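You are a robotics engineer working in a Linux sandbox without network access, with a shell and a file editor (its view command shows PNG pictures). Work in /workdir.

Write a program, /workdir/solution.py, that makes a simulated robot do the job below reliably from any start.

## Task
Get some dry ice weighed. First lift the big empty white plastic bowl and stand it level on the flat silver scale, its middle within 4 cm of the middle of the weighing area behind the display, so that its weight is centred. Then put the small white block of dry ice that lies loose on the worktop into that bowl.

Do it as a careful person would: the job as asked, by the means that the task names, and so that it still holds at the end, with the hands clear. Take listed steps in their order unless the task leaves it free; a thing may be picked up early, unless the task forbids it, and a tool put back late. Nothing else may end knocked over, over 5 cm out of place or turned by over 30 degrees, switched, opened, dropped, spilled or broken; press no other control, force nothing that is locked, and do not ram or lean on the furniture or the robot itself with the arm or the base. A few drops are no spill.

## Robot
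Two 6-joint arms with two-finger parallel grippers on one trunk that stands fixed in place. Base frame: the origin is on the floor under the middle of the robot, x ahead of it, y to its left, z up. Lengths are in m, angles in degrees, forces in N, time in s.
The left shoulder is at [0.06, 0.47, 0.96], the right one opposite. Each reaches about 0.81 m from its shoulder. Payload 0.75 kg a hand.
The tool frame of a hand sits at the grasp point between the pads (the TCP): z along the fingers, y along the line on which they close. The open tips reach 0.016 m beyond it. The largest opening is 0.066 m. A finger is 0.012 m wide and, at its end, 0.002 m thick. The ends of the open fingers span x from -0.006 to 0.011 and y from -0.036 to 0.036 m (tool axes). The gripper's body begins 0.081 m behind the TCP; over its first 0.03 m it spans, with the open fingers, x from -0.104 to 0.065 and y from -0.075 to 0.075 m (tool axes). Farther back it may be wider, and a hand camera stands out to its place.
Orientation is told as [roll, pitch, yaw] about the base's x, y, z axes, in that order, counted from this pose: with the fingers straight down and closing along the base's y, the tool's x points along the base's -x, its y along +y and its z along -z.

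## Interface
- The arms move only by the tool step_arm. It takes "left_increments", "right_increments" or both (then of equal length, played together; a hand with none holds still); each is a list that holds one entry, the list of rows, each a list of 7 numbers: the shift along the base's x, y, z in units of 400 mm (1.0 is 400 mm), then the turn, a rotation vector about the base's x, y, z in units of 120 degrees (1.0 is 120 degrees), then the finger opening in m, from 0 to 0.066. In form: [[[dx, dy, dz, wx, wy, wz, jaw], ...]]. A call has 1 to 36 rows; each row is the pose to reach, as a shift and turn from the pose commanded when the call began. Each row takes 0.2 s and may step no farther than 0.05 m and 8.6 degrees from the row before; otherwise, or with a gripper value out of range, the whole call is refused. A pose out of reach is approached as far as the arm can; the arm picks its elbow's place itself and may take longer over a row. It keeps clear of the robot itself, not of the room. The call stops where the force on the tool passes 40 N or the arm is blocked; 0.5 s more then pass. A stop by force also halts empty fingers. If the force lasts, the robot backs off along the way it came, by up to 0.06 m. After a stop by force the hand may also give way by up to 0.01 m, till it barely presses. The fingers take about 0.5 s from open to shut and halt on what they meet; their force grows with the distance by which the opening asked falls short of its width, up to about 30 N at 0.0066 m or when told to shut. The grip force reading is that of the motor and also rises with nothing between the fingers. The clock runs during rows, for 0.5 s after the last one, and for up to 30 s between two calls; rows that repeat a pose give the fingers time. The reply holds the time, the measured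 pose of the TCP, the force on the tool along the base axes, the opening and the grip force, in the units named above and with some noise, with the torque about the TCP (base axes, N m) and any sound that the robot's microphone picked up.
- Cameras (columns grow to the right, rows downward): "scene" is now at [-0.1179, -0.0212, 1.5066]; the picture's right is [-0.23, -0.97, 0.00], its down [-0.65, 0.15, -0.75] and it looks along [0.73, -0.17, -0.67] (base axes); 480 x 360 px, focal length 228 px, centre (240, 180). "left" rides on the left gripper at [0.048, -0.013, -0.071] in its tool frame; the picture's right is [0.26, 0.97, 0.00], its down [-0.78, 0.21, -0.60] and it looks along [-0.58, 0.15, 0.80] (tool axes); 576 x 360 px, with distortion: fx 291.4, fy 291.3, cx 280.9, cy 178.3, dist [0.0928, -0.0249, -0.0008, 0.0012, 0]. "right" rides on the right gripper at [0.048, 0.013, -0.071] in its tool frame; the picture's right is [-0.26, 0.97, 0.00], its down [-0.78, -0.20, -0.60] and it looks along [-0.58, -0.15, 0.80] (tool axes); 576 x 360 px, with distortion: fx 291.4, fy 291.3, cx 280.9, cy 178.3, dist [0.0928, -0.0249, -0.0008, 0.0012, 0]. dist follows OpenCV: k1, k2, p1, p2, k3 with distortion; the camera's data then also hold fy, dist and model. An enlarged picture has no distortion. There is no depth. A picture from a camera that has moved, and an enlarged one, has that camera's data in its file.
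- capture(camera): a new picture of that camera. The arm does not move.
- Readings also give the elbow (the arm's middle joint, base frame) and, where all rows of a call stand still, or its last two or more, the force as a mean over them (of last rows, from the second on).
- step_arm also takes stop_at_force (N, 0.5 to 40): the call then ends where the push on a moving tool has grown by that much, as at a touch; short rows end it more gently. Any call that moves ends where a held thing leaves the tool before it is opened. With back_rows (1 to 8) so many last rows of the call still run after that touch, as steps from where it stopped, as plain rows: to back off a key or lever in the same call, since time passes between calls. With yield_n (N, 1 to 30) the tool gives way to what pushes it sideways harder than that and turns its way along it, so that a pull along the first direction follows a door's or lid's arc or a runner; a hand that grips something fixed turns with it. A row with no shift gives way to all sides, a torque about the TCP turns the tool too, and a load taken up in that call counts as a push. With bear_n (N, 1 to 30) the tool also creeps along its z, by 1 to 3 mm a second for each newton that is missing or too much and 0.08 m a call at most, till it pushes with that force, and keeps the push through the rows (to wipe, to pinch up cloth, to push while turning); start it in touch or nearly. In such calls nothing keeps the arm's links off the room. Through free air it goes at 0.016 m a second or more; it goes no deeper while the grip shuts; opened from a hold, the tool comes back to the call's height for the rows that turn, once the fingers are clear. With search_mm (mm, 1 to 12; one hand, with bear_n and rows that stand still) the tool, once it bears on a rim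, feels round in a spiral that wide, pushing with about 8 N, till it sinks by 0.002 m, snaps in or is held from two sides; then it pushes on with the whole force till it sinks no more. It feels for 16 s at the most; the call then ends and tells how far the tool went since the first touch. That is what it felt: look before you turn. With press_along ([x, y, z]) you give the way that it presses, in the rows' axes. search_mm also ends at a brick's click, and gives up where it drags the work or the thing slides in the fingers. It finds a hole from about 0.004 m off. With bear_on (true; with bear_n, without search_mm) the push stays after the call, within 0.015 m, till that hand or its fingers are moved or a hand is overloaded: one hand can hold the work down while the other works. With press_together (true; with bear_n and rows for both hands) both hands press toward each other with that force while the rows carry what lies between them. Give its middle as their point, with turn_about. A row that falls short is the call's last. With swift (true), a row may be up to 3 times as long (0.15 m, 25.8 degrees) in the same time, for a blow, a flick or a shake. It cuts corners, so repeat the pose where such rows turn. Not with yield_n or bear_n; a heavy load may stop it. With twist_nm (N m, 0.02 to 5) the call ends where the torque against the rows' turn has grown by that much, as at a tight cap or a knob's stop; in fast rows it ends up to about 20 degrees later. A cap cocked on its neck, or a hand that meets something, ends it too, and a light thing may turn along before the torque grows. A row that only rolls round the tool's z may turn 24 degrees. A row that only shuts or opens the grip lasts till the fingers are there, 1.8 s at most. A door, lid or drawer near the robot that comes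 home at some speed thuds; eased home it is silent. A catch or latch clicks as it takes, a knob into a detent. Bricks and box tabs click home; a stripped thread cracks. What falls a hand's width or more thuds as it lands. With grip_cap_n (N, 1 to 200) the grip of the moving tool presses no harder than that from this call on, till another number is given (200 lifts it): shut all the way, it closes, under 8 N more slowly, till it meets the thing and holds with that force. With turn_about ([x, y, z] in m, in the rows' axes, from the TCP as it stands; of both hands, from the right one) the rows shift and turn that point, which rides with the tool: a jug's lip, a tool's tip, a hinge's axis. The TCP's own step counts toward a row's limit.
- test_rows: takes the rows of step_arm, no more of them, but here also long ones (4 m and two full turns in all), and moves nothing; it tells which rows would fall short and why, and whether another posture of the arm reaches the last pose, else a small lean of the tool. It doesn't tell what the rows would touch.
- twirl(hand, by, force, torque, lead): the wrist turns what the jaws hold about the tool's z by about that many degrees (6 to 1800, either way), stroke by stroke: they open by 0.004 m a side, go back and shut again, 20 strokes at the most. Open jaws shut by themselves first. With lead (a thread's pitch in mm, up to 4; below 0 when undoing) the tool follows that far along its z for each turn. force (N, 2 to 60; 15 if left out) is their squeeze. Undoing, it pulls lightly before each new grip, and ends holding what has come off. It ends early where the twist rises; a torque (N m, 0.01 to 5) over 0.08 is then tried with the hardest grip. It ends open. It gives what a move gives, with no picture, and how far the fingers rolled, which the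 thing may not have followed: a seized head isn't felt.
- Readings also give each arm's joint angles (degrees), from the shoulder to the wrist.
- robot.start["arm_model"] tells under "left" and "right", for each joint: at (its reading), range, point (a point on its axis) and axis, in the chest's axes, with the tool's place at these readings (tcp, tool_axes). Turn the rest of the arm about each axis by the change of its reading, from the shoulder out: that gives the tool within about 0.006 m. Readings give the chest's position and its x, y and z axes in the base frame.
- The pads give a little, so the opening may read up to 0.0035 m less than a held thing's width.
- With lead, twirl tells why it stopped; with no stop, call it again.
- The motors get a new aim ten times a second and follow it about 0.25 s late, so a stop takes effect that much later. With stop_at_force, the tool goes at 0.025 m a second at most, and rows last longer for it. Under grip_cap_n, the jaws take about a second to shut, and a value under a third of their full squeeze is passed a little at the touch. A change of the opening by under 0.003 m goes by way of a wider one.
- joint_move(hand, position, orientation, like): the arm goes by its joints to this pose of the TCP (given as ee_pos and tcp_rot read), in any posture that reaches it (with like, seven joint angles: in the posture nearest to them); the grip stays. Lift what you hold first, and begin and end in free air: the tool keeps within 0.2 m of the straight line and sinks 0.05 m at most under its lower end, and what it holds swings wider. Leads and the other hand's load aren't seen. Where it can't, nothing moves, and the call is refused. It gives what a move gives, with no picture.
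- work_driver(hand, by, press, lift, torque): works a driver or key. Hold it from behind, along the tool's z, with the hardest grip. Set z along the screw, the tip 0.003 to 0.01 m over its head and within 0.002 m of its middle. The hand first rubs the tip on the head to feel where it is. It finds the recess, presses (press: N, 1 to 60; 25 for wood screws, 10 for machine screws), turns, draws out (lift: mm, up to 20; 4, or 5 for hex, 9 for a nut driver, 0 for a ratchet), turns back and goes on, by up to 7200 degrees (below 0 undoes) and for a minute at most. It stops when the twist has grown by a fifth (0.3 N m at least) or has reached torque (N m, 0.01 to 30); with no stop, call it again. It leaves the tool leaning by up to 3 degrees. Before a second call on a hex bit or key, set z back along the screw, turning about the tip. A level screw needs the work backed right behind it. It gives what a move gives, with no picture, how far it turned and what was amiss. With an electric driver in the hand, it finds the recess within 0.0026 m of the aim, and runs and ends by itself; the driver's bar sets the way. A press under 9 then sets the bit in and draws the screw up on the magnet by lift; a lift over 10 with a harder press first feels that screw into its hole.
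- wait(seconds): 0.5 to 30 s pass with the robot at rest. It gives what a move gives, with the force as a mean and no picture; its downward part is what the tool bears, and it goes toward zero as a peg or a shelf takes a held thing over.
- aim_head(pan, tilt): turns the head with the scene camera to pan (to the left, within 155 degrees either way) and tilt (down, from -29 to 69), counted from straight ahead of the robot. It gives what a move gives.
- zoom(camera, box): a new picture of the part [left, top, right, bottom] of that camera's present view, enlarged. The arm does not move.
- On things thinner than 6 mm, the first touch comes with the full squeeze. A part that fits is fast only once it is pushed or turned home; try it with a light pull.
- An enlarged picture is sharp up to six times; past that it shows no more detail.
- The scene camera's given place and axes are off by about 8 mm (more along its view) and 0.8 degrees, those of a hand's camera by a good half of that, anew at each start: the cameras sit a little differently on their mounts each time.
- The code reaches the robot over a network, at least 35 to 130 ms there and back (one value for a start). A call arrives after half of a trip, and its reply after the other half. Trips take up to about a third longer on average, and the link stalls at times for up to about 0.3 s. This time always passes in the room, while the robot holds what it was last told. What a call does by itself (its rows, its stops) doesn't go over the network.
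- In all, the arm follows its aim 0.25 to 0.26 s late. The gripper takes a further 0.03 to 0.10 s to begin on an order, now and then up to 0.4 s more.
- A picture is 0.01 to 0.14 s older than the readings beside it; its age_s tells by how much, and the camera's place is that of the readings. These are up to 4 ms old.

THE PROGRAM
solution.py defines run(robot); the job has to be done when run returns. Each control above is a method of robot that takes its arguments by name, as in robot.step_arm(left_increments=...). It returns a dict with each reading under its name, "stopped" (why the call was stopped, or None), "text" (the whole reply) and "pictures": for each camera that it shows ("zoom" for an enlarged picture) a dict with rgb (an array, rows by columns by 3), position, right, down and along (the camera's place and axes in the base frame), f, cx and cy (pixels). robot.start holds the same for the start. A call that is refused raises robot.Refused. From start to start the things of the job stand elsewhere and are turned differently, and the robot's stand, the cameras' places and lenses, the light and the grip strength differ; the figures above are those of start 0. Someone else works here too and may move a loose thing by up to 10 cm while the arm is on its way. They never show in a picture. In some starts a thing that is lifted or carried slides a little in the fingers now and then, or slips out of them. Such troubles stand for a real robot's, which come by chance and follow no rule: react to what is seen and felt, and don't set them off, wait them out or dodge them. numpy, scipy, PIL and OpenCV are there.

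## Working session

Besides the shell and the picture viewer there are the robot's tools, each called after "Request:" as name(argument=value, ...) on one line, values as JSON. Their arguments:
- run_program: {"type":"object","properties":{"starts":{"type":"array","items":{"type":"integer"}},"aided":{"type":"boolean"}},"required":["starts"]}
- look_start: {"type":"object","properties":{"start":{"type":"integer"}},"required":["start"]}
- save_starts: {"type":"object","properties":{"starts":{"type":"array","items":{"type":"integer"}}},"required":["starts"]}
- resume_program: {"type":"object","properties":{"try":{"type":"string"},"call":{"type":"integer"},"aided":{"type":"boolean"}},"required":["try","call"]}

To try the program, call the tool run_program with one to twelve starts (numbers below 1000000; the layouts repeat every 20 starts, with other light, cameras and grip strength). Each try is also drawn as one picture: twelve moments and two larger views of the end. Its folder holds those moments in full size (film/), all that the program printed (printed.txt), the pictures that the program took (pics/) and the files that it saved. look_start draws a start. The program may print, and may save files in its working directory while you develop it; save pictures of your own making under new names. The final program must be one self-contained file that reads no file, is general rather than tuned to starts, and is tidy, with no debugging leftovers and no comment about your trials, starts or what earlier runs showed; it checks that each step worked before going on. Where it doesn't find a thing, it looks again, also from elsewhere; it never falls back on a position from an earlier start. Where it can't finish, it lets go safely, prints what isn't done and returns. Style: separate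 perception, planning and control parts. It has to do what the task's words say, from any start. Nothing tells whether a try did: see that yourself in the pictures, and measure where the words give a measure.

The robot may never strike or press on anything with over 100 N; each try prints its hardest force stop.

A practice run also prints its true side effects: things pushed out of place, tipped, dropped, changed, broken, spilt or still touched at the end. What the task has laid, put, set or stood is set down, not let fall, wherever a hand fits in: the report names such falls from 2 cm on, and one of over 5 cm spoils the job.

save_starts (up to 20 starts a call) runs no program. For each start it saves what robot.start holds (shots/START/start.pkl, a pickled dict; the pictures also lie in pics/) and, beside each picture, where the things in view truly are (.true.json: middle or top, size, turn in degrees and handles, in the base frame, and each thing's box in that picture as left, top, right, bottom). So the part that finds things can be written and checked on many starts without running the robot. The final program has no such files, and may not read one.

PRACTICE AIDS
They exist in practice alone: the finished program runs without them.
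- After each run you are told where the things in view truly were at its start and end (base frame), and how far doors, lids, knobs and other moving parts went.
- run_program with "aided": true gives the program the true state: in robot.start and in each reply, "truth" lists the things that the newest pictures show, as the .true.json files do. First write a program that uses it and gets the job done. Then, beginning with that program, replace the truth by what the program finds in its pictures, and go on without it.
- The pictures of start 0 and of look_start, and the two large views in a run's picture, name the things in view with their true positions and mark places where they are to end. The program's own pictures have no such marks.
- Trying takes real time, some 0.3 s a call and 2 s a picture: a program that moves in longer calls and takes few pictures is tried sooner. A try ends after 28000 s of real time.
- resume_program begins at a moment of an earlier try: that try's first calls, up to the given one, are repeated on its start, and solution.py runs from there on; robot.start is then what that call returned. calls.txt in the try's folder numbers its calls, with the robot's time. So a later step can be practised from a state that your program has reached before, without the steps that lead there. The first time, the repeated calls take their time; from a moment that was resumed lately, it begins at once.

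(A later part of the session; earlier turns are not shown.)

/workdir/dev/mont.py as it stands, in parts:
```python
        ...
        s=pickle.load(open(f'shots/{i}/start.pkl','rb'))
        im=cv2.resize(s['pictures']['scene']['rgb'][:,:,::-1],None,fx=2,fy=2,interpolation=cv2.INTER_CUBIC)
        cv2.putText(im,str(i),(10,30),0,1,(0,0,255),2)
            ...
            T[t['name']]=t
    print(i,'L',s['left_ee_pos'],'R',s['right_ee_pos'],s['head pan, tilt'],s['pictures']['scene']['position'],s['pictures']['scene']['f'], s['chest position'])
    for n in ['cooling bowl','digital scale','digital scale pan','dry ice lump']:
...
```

View /workdir/view/scenes0.jpg

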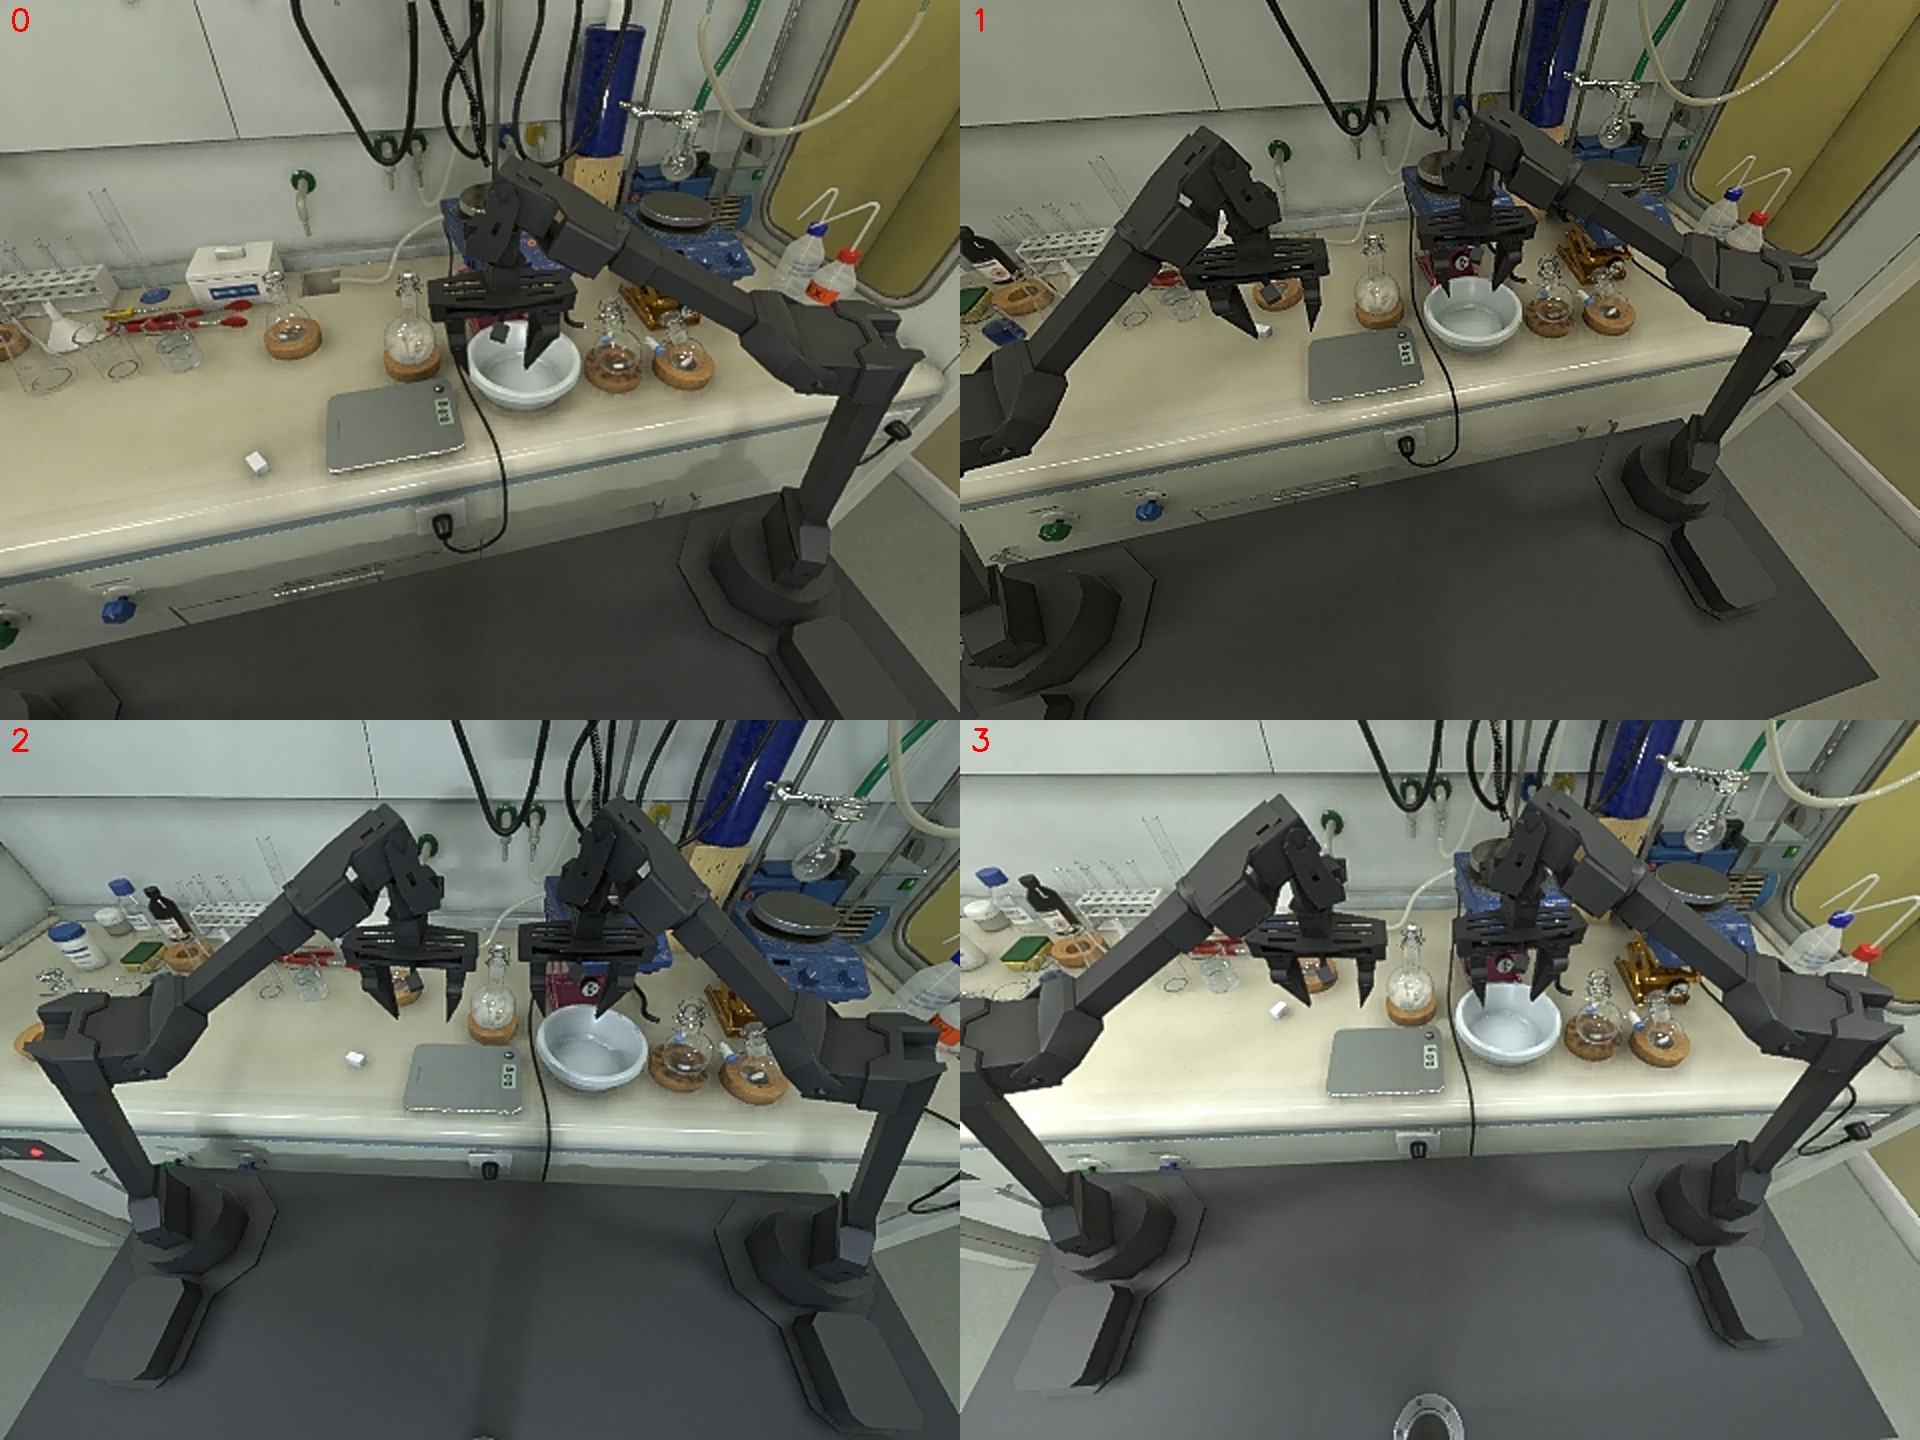

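View /workdir/view/scenes2.jpg

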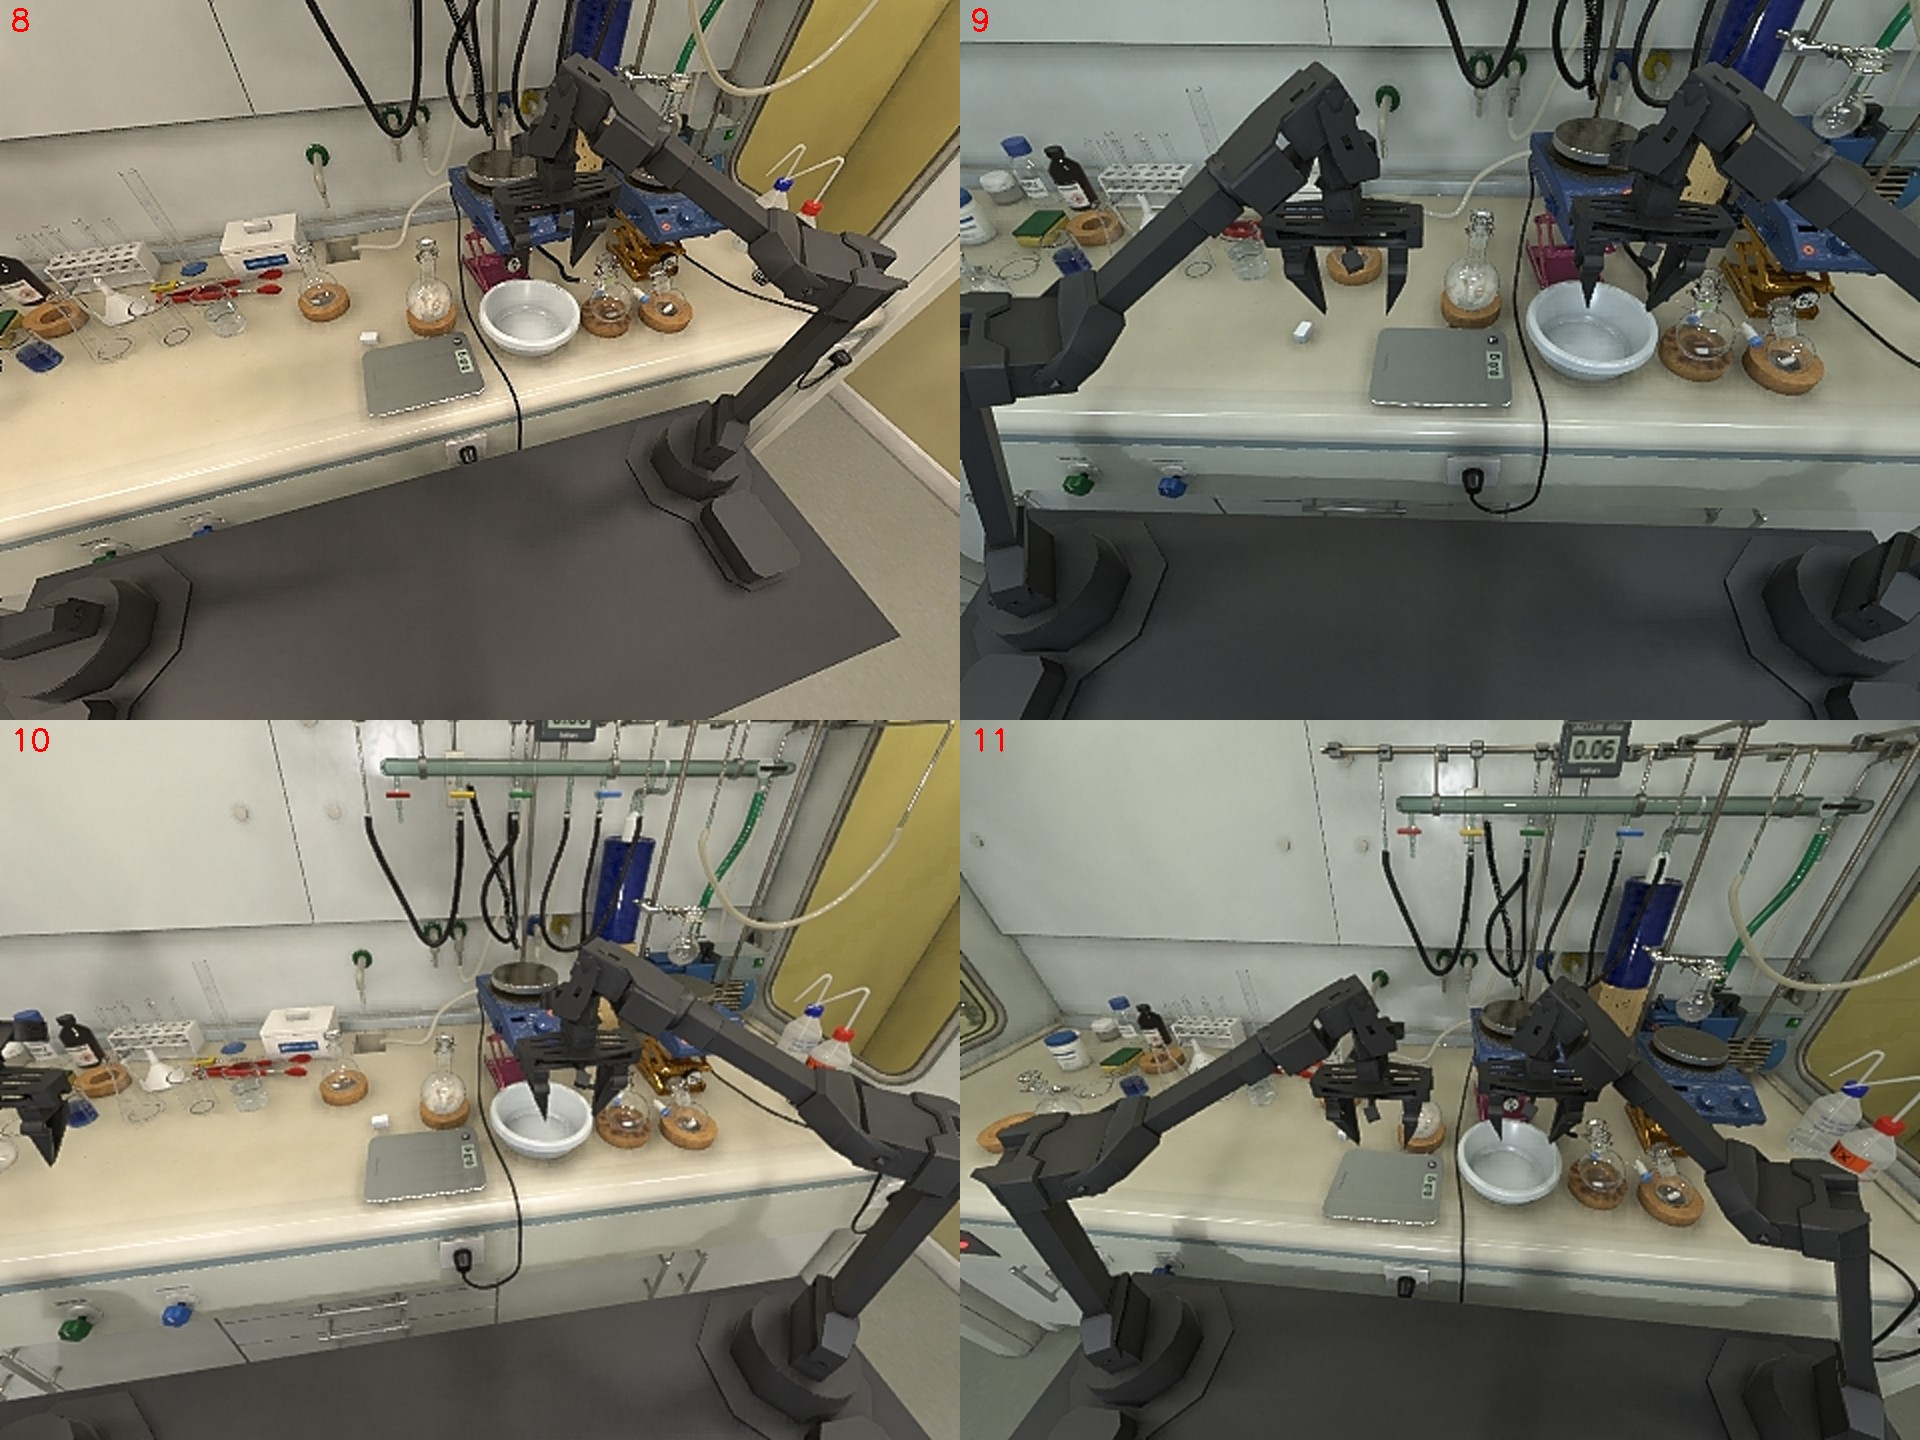

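```bash
cd /workdir; cat > dev/base.py <<'E'
import numpy as np, cv2, pickle
from scipy.spatial.transform import Rotation as Rot
R0=np.diag([-1.,1,-1])
def rpy2R(r): return Rot.from_euler('xyz',r,degrees=True).as_matrix()@R0
def R2rpy(R): return Rot.from_matrix(R@R0).as_euler('xyz',degrees=True)
class Arm:
    def __init__(s,robot,h):
        s.r=robot;s.h=h;s.last=robot.start
        s.p=np.array(robot.start[h+'_ee_pos']);s.R=rpy2R(robot.start[h+'_tcp_rot']);s.jaw=0.066
    def rows(s,p,R,jaw=None,step=0.04,astep=7,hold=0):
        if jaw is not None: s.jaw=jaw
        d=np.array(p)-s.p; w=Rot.from_matrix(R@s.R.T).as_rotvec(degrees=True)
        n=int(max(1,np.ceil(np.linalg.norm(d)/step),np.ceil(np.linalg.norm(w)/astep)))
        rows=[[*(d*k/n/0.4),*(w*k/n/120),s.jaw] for k in range(1,n+1)]
        rows+= [rows[-1]]*hold
        return [[float(x) for x in r] for r in rows]
    def go(s,p,R=None,jaw=None,step=0.04,astep=7,hold=0,**kw):
        if R is None: R=s.R
        rows=s.rows(p,R,jaw,step,astep,hold)
        o=s.r.step_arm(**{s.h+'_increments':[rows]},**kw)
        s.p=np.array(p,float);s.R=R;s.last=o
        h=s.h
        print('go',h,np.round(p,4),np.round(R2rpy(R),1),'->',o[h+'_ee_pos'],o[h+'_tcp_rot'],'F',o[h+'_contact_force'],'T',o[h+'_wrist_torque'],'w',o[h+'_width'],o[h+'_grasp_force'],'t',o['clock'],o['stopped'],list(o.get('pictures',{})))
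        return o
def show(o):
    for k,v in o.items():
        if k=='pictures': print(k,{c:{kk:(vv.shape if kk=='rgb' else vv) for kk,vv in p.items()} for c,p in v.items()})
        elif k!='truth': print(k,repr(v))
def toolR(az,tilt,side=1):
    # fingers lean by tilt towards heading az; jaws close along that heading
    a=np.radians(az);t=np.radians(tilt)
    h=np.array([np.cos(a),np.sin(a),0]);z=h*np.sin(t)-np.array([0,0,np.cos(t)])
    y=side*(h*np.cos(t)+np.array([0,0,np.sin(t)]))
    return np.column_stack([np.cross(y,z),y,z])
def pitchR(az,tilt):
    return Rot.from_euler('z',az,degrees=True).as_matrix()@Rot.from_euler('y',-tilt,degrees=True).as_matrix()@R0
def proj(pic,P):
    d=np.asarray(P)-pic['position']
    x,y,z=d@pic['right'],d@pic['down'],d@pic['along']
    return np.array([pic['cx']+pic['f']*x/z,pic['cy']+pic['f']*y/z])
def truth(o,name):
    for t in o['truth']['things'] if isinstance(o['truth'],dict) else o['truth']:
        if t['name']==name: return t
E
cat > dev/e1.py <<'E'
def run(robot):
    print(type(robot.start['truth']), str(robot.start['truth'])[:300])
    L=Arm(robot,'left');R=Arm(robot,'right')
    o=R.go([0.22,-0.42,1.17],pitchR(20,0)); show(o)
    o=robot.aim_head(pan=0,tilt=48); show(o)
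    o=robot.capture(camera='scene'); pic=o['pictures']['scene']
    for P,hw in [([0.458,-0.231,0.94],48),([0.401,0.01,0.92],52),([0.364,0.224,0.91],40),([0.45,-0.1,0.93],120)]:
        u=proj(pic,P)
        o=robot.zoom(camera='scene',box=[int(u[0]-hw),int(u[1]-hw*.75),int(u[0]+hw),int(u[1]+hw*.75)]); 
    show(o)
    o=robot.test_rows(right_increments=[R.rows([0.6,0.2,1.0],pitchR(0,0),step=0.2,astep=30)]); show(o)
    o=R.go([0.25,-0.25,1.08],pitchR(0,0)); robot.capture(camera='right')
    o=R.go([0.27,-0.25,1.0],pitchR(0,25)); robot.capture(camera='right')
    o=R.go([0.28,-0.26,0.96],pitchR(10,45)); robot.capture(camera='right')
    o=robot.zoom(camera='right',box=[144,0,432,180]); show(o)
    o=robot.wait(seconds=0.5); show(o)
E
cat dev/base.py dev/e1.py > solution.py
```

```text
(no output)
```

Request:
run_program(starts=[0], aided=true)

```text
start 0: the program ran to its end; ended at 10 s after 16 calls; force stops 0; side effects: none; picture: runs/002_start0/film.png
truly, at the start (base frame, m): cooling bowl middle [0.458, -0.231, 0.935], turned -90.0 degrees; digital scale pan top [0.401, 0.028, 0.919], turned 0.0 degrees; dry ice lump middle [0.364, 0.224, 0.911], turned 33.0 degrees; heat dial middle [0.508, -0.234, 1.134], turned to 0.0 degrees (shut 0.0, open 270.0); digital scale middle [0.401, 0.01, 0.91], turned 0.0 degrees; digital scale tare button middle [0.456, -0.076, 0.919], slid to -0.0 (shut 0.0, open 0.002); glass stopper middle [0.554, -0.047, 1.075], turned 110.0 degrees; joint clip middle [0.558, -0.046, 1.071], turned 110.0 degrees; left hotplate cord middle [0.469, -0.133, 0.891]; glass stopper middle [0.451, -0.383, 1.042], turned -102.0 degrees; joint clip middle [0.447, -0.383, 1.039], turned -102.0 degrees; round flask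 middle [0.553, -0.042, 0.994], turned 110.0 degrees; left hotplate plug middle [0.268, -0.045, 0.786], turned -90.0 degrees; cork ring middle [0.553, -0.04, 0.915], turned -90.0 degrees; left hotplate stirrer middle [0.63, -0.236, 1.124], turned -83.0 degrees; side-arm flask middle [0.472, -0.407, 0.978], turned -102.0 degrees
truly, at the end (base frame, m): cooling bowl middle [0.458, -0.231, 0.935], turned -90.0 degrees; digital scale pan top [0.401, 0.028, 0.919], turned 0.0 degrees; dry ice lump middle [0.364, 0.224, 0.911], turned 33.0 degrees; joint clip middle [0.447, -0.383, 1.039], turned -102.0 degrees; glass stopper middle [0.451, -0.383, 1.042], turned -102.0 degrees; cork ring middle [0.443, -0.41, 0.915], turned -90.0 degrees; side-arm flask middle [0.472, -0.407, 0.978], turned -102.0 degrees; left hotplate cord middle [0.469, -0.133, 0.891]; left hotplate plug middle [0.268, -0.045, 0.786], turned -90.0 degrees; heat dial middle [0.508, -0.234, 1.134], turned to 0.0 degrees (shut 0.0, open 270.0); digital scale middle [0.401, 0.01, 0.91], turned 0.0 degrees; stir dial middle [0.516, -0.301, 1.134], turned to 0.0 degrees (shut 0.0, open 270.0); glass stopper middle [0.437, -0.507, 1.004], turned -156.0 degrees; flask stopcock middle [0.466, -0.501, 0.937], turned to 0.0 degrees (shut 0.0, open 90.0); side-arm flask middle [0.448, -0.523, 0.947], turned -156.0 degrees; cork ring middle [0.419, -0.544, 0.915], turned -90.0 degrees
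truly, parts that move: heat dial turns from 0 (shut) to 270 (open) degrees: 0 at the start, 0 to 0 on the way, 0 at the end; digital scale tare button slides from 0 (shut) to 2 (open) mm: -0 at the start, -0 to -0 on the way, -0 at the end; heat dial turns from 0 (shut) to 270 (open) degrees: 0 at the start, 0 to 0 on the way, 0 at the end; flask stopcock turns from 0 (shut) to 90 (open) degrees: 0 at the start, 0 to 0 on the way, 0 at the end; heat dial turns from 0 (shut) to 270 (open) degrees: 0 at the start, 0 to 0 on the way, 0 at the end; stir dial turns from 0 (shut) to 270 (open) degrees: 0 at the start, 0 to 0 on the way, 0 at the end; nitrogen valve turns from 0 (shut) to 180 (open) degrees: 0 at the start, 0 to 0 on the way, 0 at the end; stir dial turns from 0 (shut) to 270 (open) degrees: 0 at the start, 0 to 0 on the way, 0 at the end

go right [ 0.25 -0.25  1.08] [0. 0. 0.] -> [0.2465, -0.2568, 1.082] [0.3, 0.3, 0.1] F [-6.6, -9.0, -7.7] T [-0.22, 0.32, 0.07] w 0.066 0.0 t 5.4 None []
go right [ 0.27 -0.25  1.  ] [  0. -25.   0.] -> [0.2688, -0.2504, 1.0004] [-0.4, -24.3, 0.4] F [7.5, 11.7, 3.3] T [-0.28, 0.19, -0.15] w 0.066 0.0 t 7.0 None []
go right [ 0.28 -0.26  0.96] [  0. -45.  10.] -> [0.2795, -0.2626, 0.9619] [-0.2, -44.5, 10.0] F [5.6, 11.6, 0.3] T [-0.21, 0.05, -0.29] w 0.066 0.1 t 8.4 None []
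stopped None
text '2.04 times; it has an f, cx and cy of its own'
2.04 times; it has an f, cx and cy of its own ''
pictures {'zoom': {'position': array([ 0.1945, -0.2649,  0.979 ]), 'right': array([0.0108, 0.9843, 0.1761]), 'down': array([ 0.1631, -0.1754,  0.9709]), 'along': array([ 0.9865,  0.0182, -0.1623]), 'f': 594.7, 'cx': 274.7, 'cy': 353.8, 'age_s': 0.028, 'rgb': (358, 576, 3)}}
stopped None
text 'clock: 9.7\nleft_ee_pos: [0.3003, 0.4704, 1.158]\nleft_tcp_rot: [-0.1, 0.4, 0.1]\nleft_contact_force: [-0.9, 0.1, -1.6]\nleft_mean force: [-0.63, -1.0, -1.18]\nleft_wrist_torque: [0.06, -0.19, 0.05]\nleft_width: 0.066\nleft_grasp_force: 0.0\nleft_joint angles: [-0.2, -19.3, 0.0, 90.8, 0.1, 108.9, -0.1]\nleft_elbow: [0.0171, 0.47, 1.2638]\nright_ee_pos: [0.279, -0.2616, 0.9615]\nright_tcp_rot: [-0.3, -44.8, 10.5]\nright_contact_force: [4.3, 11.6, 0.4]\nright_mean force: [3.6, 12.29, 0.53]\nright_wrist_torque: [-0.25, -0.07, -0.3]\nright_width: 0.066\nright_grasp_force: 0.0\nright_joint angles: [66.3, -21.5, 0.0, 143.2, -55.8, 45.1, 92.4]\nright_elbow: [0.0381, -0.5215, 1.2637]\nchest position: [0.0002, 0.0001, 0.9599]\nchest axes: [[1.0, 0.0, 0.0], [0.0, 1.0, 0.0], [0.0, 0.0, 1.0]]\nhead pan, tilt: [0.1, 48.0]'
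clock 9.7
left_ee_pos [0.3003, 0.4704, 1.158]
left_tcp_rot [-0.1, 0.4, 0.1]
left_contact_force [-0.9, 0.1, -1.6]
left_mean force [-0.63, -1.0, -1.18]
left_wrist_torque [0.06, -0.19, 0.05]
left_width 0.066
left_grasp_force 0.0
left_joint angles [-0.2, -19.3, 0.0, 90.8, 0.1, 108.9, -0.1]
left_elbow [0.0171, 0.47, 1.2638]
right_ee_pos [0.279, -0.2616, 0.9615]
right_tcp_rot [-0.3, -44.8, 10.5]
right_contact_force [4.3, 11.6, 0.4]
right_mean force [3.6, 12.29, 0.53]
right_wrist_torque [-0.25, -0.07, -0.3]
right_width 0.066
right_grasp_force 0.0
right_joint angles [66.3, -21.5, 0.0, 143.2, -55.8, 45.1, 92.4]
right_elbow [0.0381, -0.5215, 1.2637]
chest position [0.0002, 0.0001, 0.9599]
chest axes [[1.0, 0.0, 0.0], [0.0, 1.0, 0.0], [0.0, 0.0, 1.0]]
head pan, tilt [0.1, 48.0]
pictures {}
```

```bash
cd /workdir; ls runs/002_start0 runs/002_start0/pics runs/002_start0/film; cat runs/002_start0/calls.txt | cut -c1-200; grep -v "^text\|^left_\|^right_\|^chest" runs/002_start0/printed.txt | cut -c1-500 | head -50
cat > dev/m.py <<'E'
import sys, cv2, numpy as np
# usage: m.py out cols scale files...
out,cols,sc=sys.argv[1],int(sys.argv[2]),float(sys.argv[3])
ims=[cv2.imread(f) for f in sys.argv[4:]]
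ims=[cv2.resize(i,None,fx=sc,fy=sc,interpolation=cv2.INTER_AREA if sc<1 else cv2.INTER_CUBIC) for i in ims]
H=max(i.shape[0] for i in ims);W=max(i.shape[1] for i in ims)
rows=(len(ims)+cols-1)//cols
M=np.zeros((rows*H,cols*W,3),np.uint8)
for k,(i,f) in enumerate(zip(ims,sys.argv[4:])):
    r,c=divmod(k,cols); M[r*H:r*H+i.shape[0],c*W:c*W+i.shape[1]]=i
    p=f.split('/'); lab=(p[1] if len(p)>2 else '')+' '+p[-1][:-4]
    cv2.putText(M,lab,(c*W+4,r*H+14),0,0.45,(0,0,255),1)
cv2.imwrite(out,M,[1,90])
E
python3 dev/m.py view/a.jpg 3 1 $(ls runs/002_start0/pics/*.png | tail -9)
```

```text
runs/002_start0:
calls.txt
film
film.png
pics
printed.txt
solution.py

runs/002_start0/film:
00_0s.png
01_0s.png
02_3s.png
03_3s.png
04_3s.png
05_3s.png
06_9s.png
07_9s.png
08_9s.png
09_9s.png
10_10s.png
11_10s.png

runs/002_start0/pics:
000_left.json
000_left.png
000_right.json
000_right.png
000_scene.json
000_scene.png
003_scene.json
003_scene.png
004_zoom.json
004_zoom.png
005_zoom.json
005_zoom.png
006_zoom.json
006_zoom.png
007_zoom.json
007_zoom.png
010_right.json
010_right.png
012_right.json
012_right.png
014_right.json
014_right.png
016_zoom.json
016_zoom.png
1 2.2 s step_arm
2 3.4 s aim_head
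3 3.5 s capture
4 3.6 s zoom
5 3.6 s zoom
6 3.7 s zoom
7 3.8 s zoom
8 3.9 s test_rows
9 5.4 s step_arm
10 5.5 s capture
11 7.0 s step_arm
12 7.1 s capture
13 8.4 s step_arm
14 8.5 s capture
15 8.6 s zoom
16 9.7 s wait
<class 'list'> [{'name': 'cooling bowl', 'centre': [0.458, -0.231, 0.935], 'size': [0.207, 0.207, 0.07], 'yaw': -90.0, 'tilt': 0, 'foot_top_z': [0.9, 0.97]}, {'name': 'digital scale pan', 'top': [0.401, 0.028, 0.919], 'size': [0.146, 0.14], 'yaw': 0.0}, {'name': 'dry ice lump', 'centre': [0.364, 0.224, 0.911], 'si
go right [ 0.22 -0.42  1.17] [ 0.  0. 20.] -> [0.2248, -0.4198, 1.1747] [0.9, 0.0, 20.2] F [8.4, 2.1, 9.3] T [0.14, -0.42, -0.08] w 0.066 0.0 t 2.2 None []
stopped None
clock 2.2
right joints allow a turn about the tool's z of [180.0, -170.0]
head pan, tilt [-13.4, 41.8]
pictures {}
stopped None
clock 3.4
head pan, tilt [0.1, 48.0]
pictures {}
stopped None
2.00 times; it has an f, cx and cy of its own ''
pictures {'zoom': {'position': array([-1.212e-01,  1.000e-04,  1.497e+00]), 'right': array([ 0.0012, -1.    ,  0.    ]), 'down': array([-0.7435, -0.0009, -0.6687]), 'along': array([ 0.6687,  0.0008, -0.7435]), 'f': 456.2, 'cx': 184.0, 'cy': 206.0, 'age_s': 0.034, 'rgb': (360, 480, 3)}}
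stopped None
right hand would fall short 'row 3, 4 (row 3: the arm is stretched; short by 0.171 m and 5.0 degrees; no clear posture reaches the last pose from here)'
pictures {}
go right [ 0.25 -0.25  1.08] [0. 0. 0.] -> [0.2465, -0.2568, 1.082] [0.3, 0.3, 0.1] F [-6.6, -9.0, -7.7] T [-0.22, 0.32, 0.07] w 0.066 0.0 t 5.4 None []
go right [ 0.27 -0.25  1.  ] [  0. -25.   0.] -> [0.2688, -0.2504, 1.0004] [-0.4, -24.3, 0.4] F [7.5, 11.7, 3.3] T [-0.28, 0.19, -0.15] w 0.066 0.0 t 7.0 None []
go right [ 0.28 -0.26  0.96] [  0. -45.  10.] -> [0.2795, -0.2626, 0.9619] [-0.2, -44.5, 10.0] F [5.6, 11.6, 0.3] T [-0.21, 0.05, -0.29] w 0.066 0.1 t 8.4 None []
stopped None
2.04 times; it has an f, cx and cy of its own ''
pictures {'zoom': {'position': array([ 0.1945, -0.2649,  0.979 ]), 'right': array([0.0108, 0.9843, 0.1761]), 'down': array([ 0.1631, -0.1754,  0.9709]), 'along': array([ 0.9865,  0.0182, -0.1623]), 'f': 594.7, 'cx': 274.7, 'cy': 353.8, 'age_s': 0.028, 'rgb': (358, 576, 3)}}
stopped None
clock 9.7
head pan, tilt [0.1, 48.0]
pictures {}
```

View /workdir/view/a.jpg

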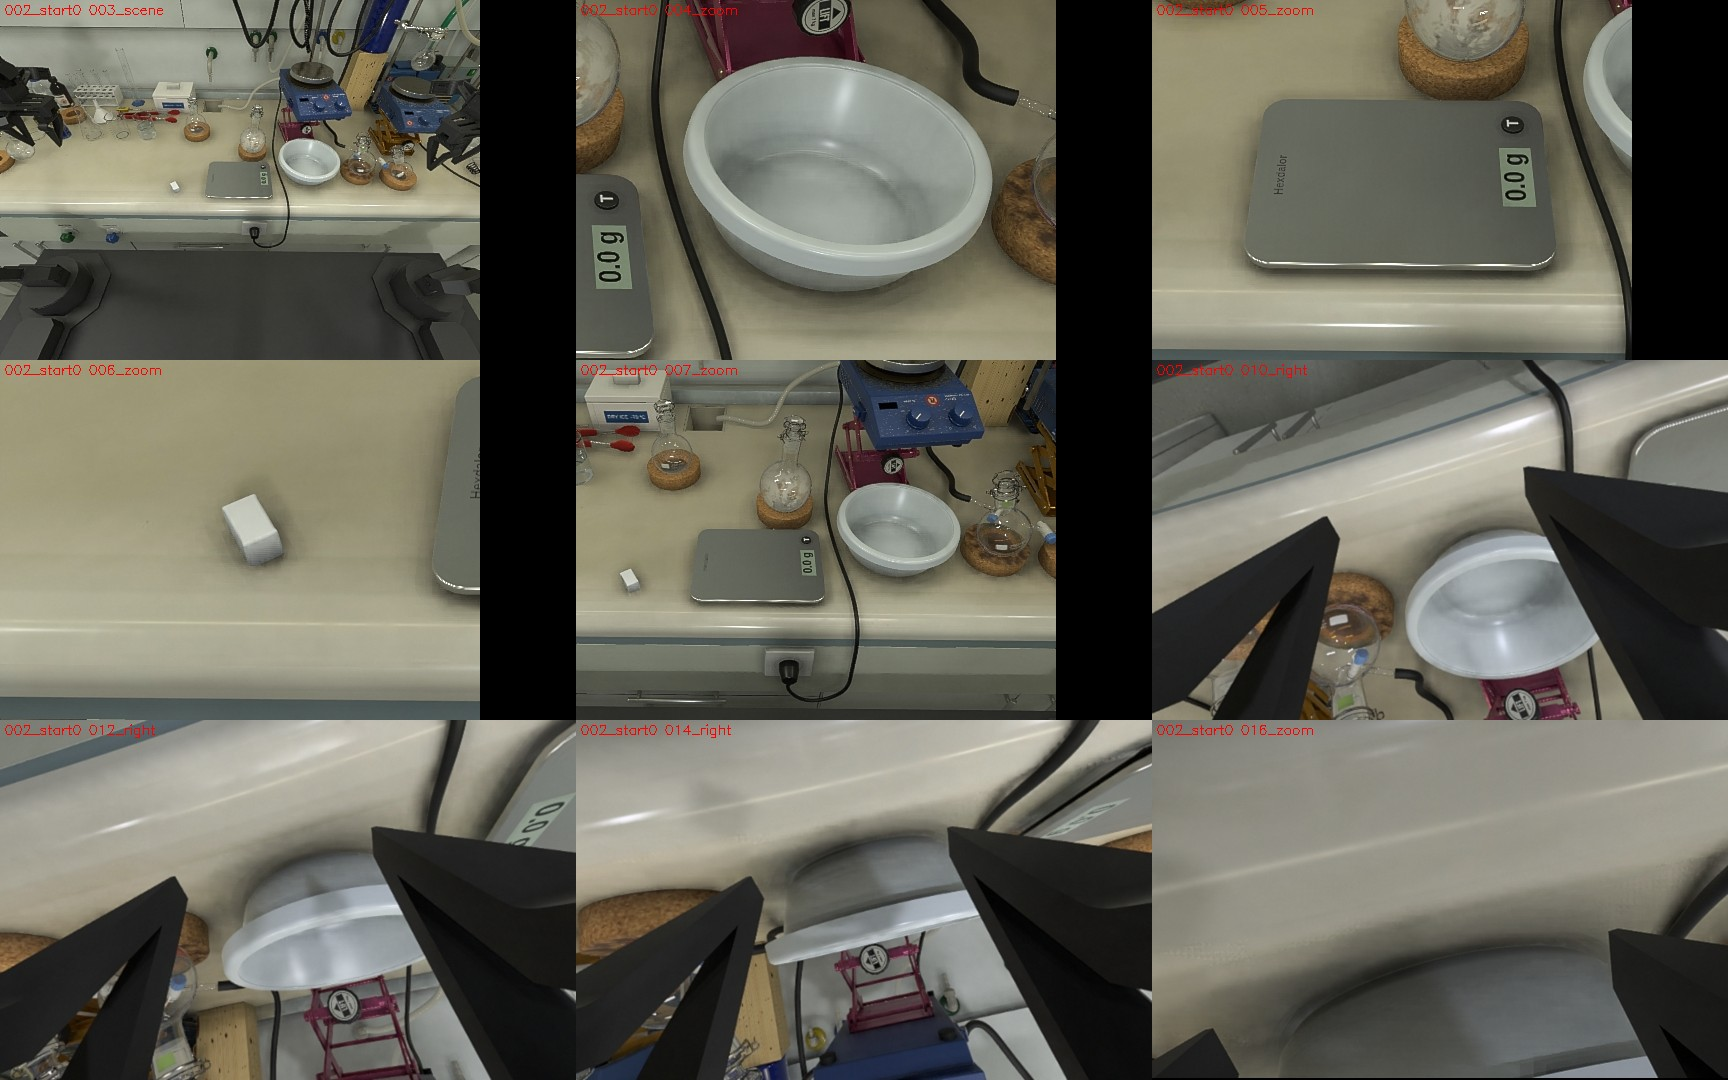

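```bash
cd /workdir; cat > dev/prof.py <<'E'
import json,cv2,numpy as np,sys
sys.path.insert(0,'dev')
from base import *
def load(f):
    p={k:(np.array(v) if isinstance(v,list) else v) for k,v in json.load(open(f+'.json')).items()}
    p['rgb']=cv2.imread(f+'.png')[:,:,::-1].copy(); return p
if __name__=='__main__':
    p=load('runs/002_start0/pics/004_zoom')
    im=cv2.resize(p['rgb'][:,:,::-1],None,fx=3,fy=3,interpolation=cv2.INTER_CUBIC)
    for r,z,c in [(0.1,0.96,(0,0,255)),(0.09,0.97,(0,255,0)),(0.06,0.903,(255,0,0))]:
        for a in np.radians(np.arange(0,360,5)):
            u=proj(p,[0.458+r*np.cos(a),-0.231+r*np.sin(a),z])
            cv2.circle(im,tuple(np.round(u*3).astype(int)),1,c,-1)
    cv2.imwrite('view/a.jpg',im[100:950,200:1350])
    p=load('runs/002_start0/pics/014_right')
    im=cv2.resize(p['rgb'][80:280,160:420,::-1][::-1,::-1],None,fx=4,fy=4,interpolation=cv2.INTER_CUBIC)
    cv2.imwrite('view/b.jpg',im)
E
python3 dev/prof.py
```

```text
(no output)
```

View /workdir/view/a.jpg

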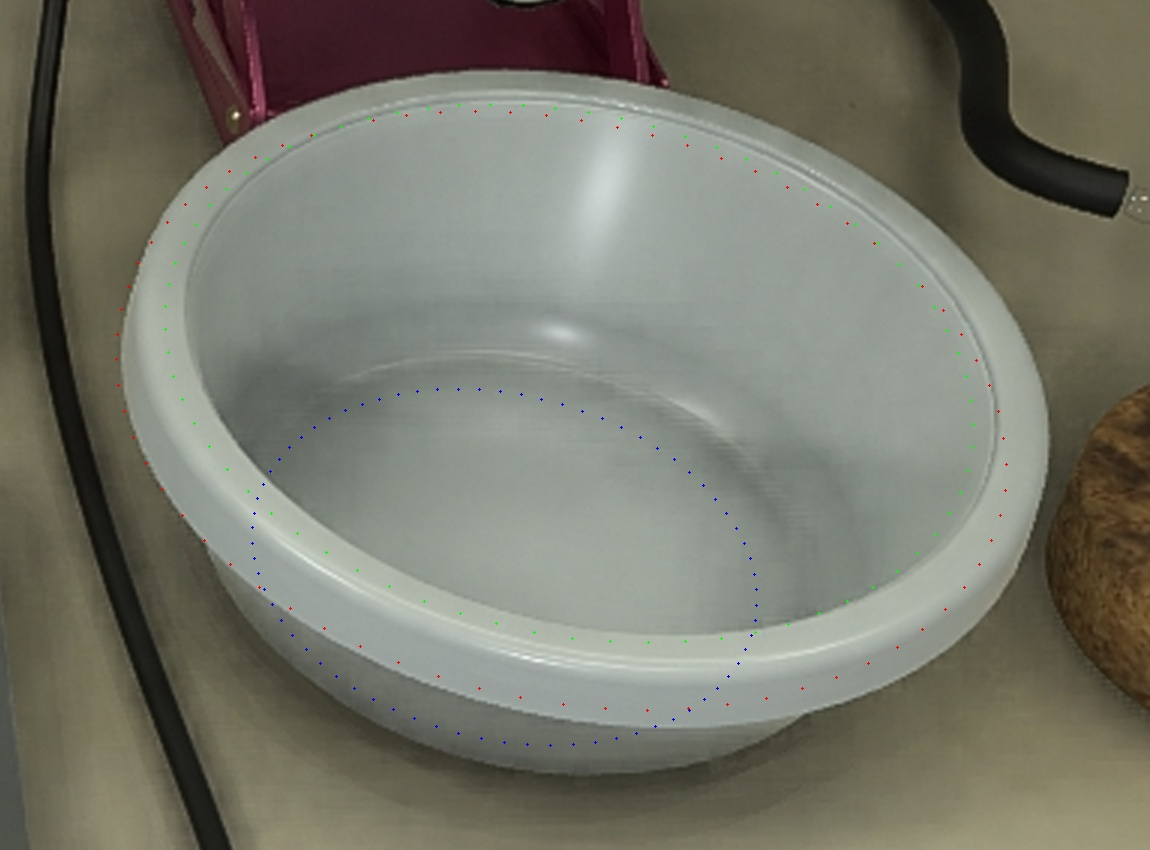

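View /workdir/view/b.jpg

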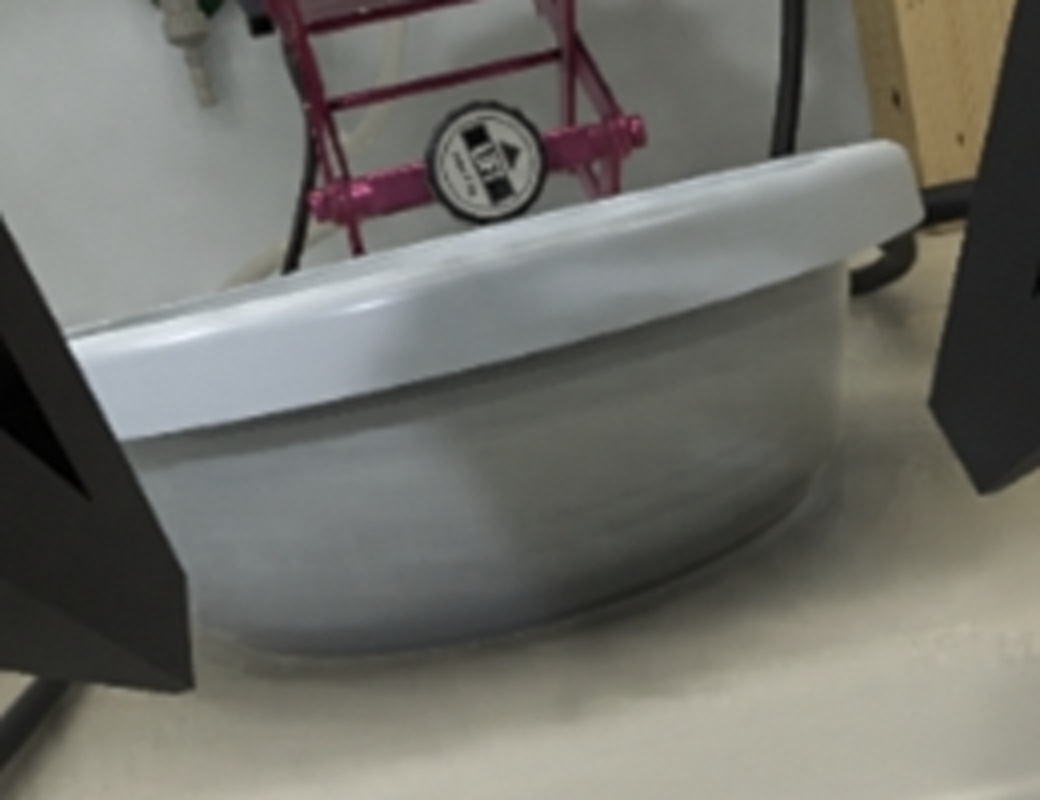

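```bash
cd /workdir; cat > dev/e2.py <<'E'
def tr(robot,names=('cooling bowl',)):
    o=robot.capture(camera='scene')
    for n in names:
        t=truth(o,n); print('   TRUE',n,t and (t['centre'],t['yaw'],t['tilt'],t['foot_top_z']))
    return o['pictures']['scene']
def zoomat(robot,pic,P,hw):
    u=proj(pic,P)
    return robot.zoom(camera='scene',box=[int(u[0]-hw),int(u[1]-hw*.75),int(u[0]+hw),int(u[1]+hw*.75)])
def run(robot):
    L=Arm(robot,'left');R=Arm(robot,'right')
    robot.aim_head(pan=0,tilt=45)
    R.go([0.2,-0.05,1.15],pitchR(90,45)); pic=tr(robot); zoomat(robot,pic,R.p-0.08*R.R[:,2],80)
    R.go([0.2,-0.05,1.15],pitchR(90,45)@Rot.from_euler('z',90,degrees=True).as_matrix()); pic=tr(robot); zoomat(robot,pic,R.p-0.08*R.R[:,2],80)
    B=np.array(truth(robot.start,'cooling bowl')['centre']); G=np.array(truth(robot.start,'digital scale pan')['top'])
    az=5;h=np.array([np.cos(np.radians(az)),np.sin(np.radians(az)),0])
    Rg=toolR(az,13,-1); g=B-0.094*h; g[2]=0.953
    R.go(g-0.12*Rg[:,2],Rg); robot.capture(camera='right')
    R.go(g-0.05*Rg[:,2],Rg); robot.capture(camera='right'); pic=tr(robot); zoomat(robot,pic,B,60)
    R.go(g,Rg,step=0.015); robot.capture(camera='right'); pic=tr(robot); 
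    R.go(g,Rg,jaw=0,hold=3); robot.capture(camera='right'); pic=tr(robot); zoomat(robot,pic,B,60)
    R.go(g+[0,0,0.045],Rg,step=0.015); robot.capture(camera='right'); pic=tr(robot); zoomat(robot,pic,B,60)
    R.go(g+[-0.06,0,0.045],Rg,step=0.02); tr(robot)
    az=45;h=np.array([np.cos(np.radians(az)),np.sin(np.radians(az)),0])
    Rp=toolR(az,13,-1); p=G-0.094*h; p[2]=0.953+0.021
    R.go(p+[0,0,0.025],Rp,step=0.02); robot.capture(camera='right'); pic=tr(robot); zoomat(robot,pic,G+[0,0,0.06],60)
    for k in range(8):
        R.go(p+[0,0,0.02-0.005*k],Rp); tr(robot)
    R.go(R.p,Rp,jaw=0.05,hold=3); tr(robot)
    R.go(R.p-0.08*Rp[:,2],Rp,step=0.02); pic=tr(robot); zoomat(robot,pic,G+[0,0,0.06],60)
E
cat dev/base.py dev/e2.py > solution.py
```

```text
(no output)
```

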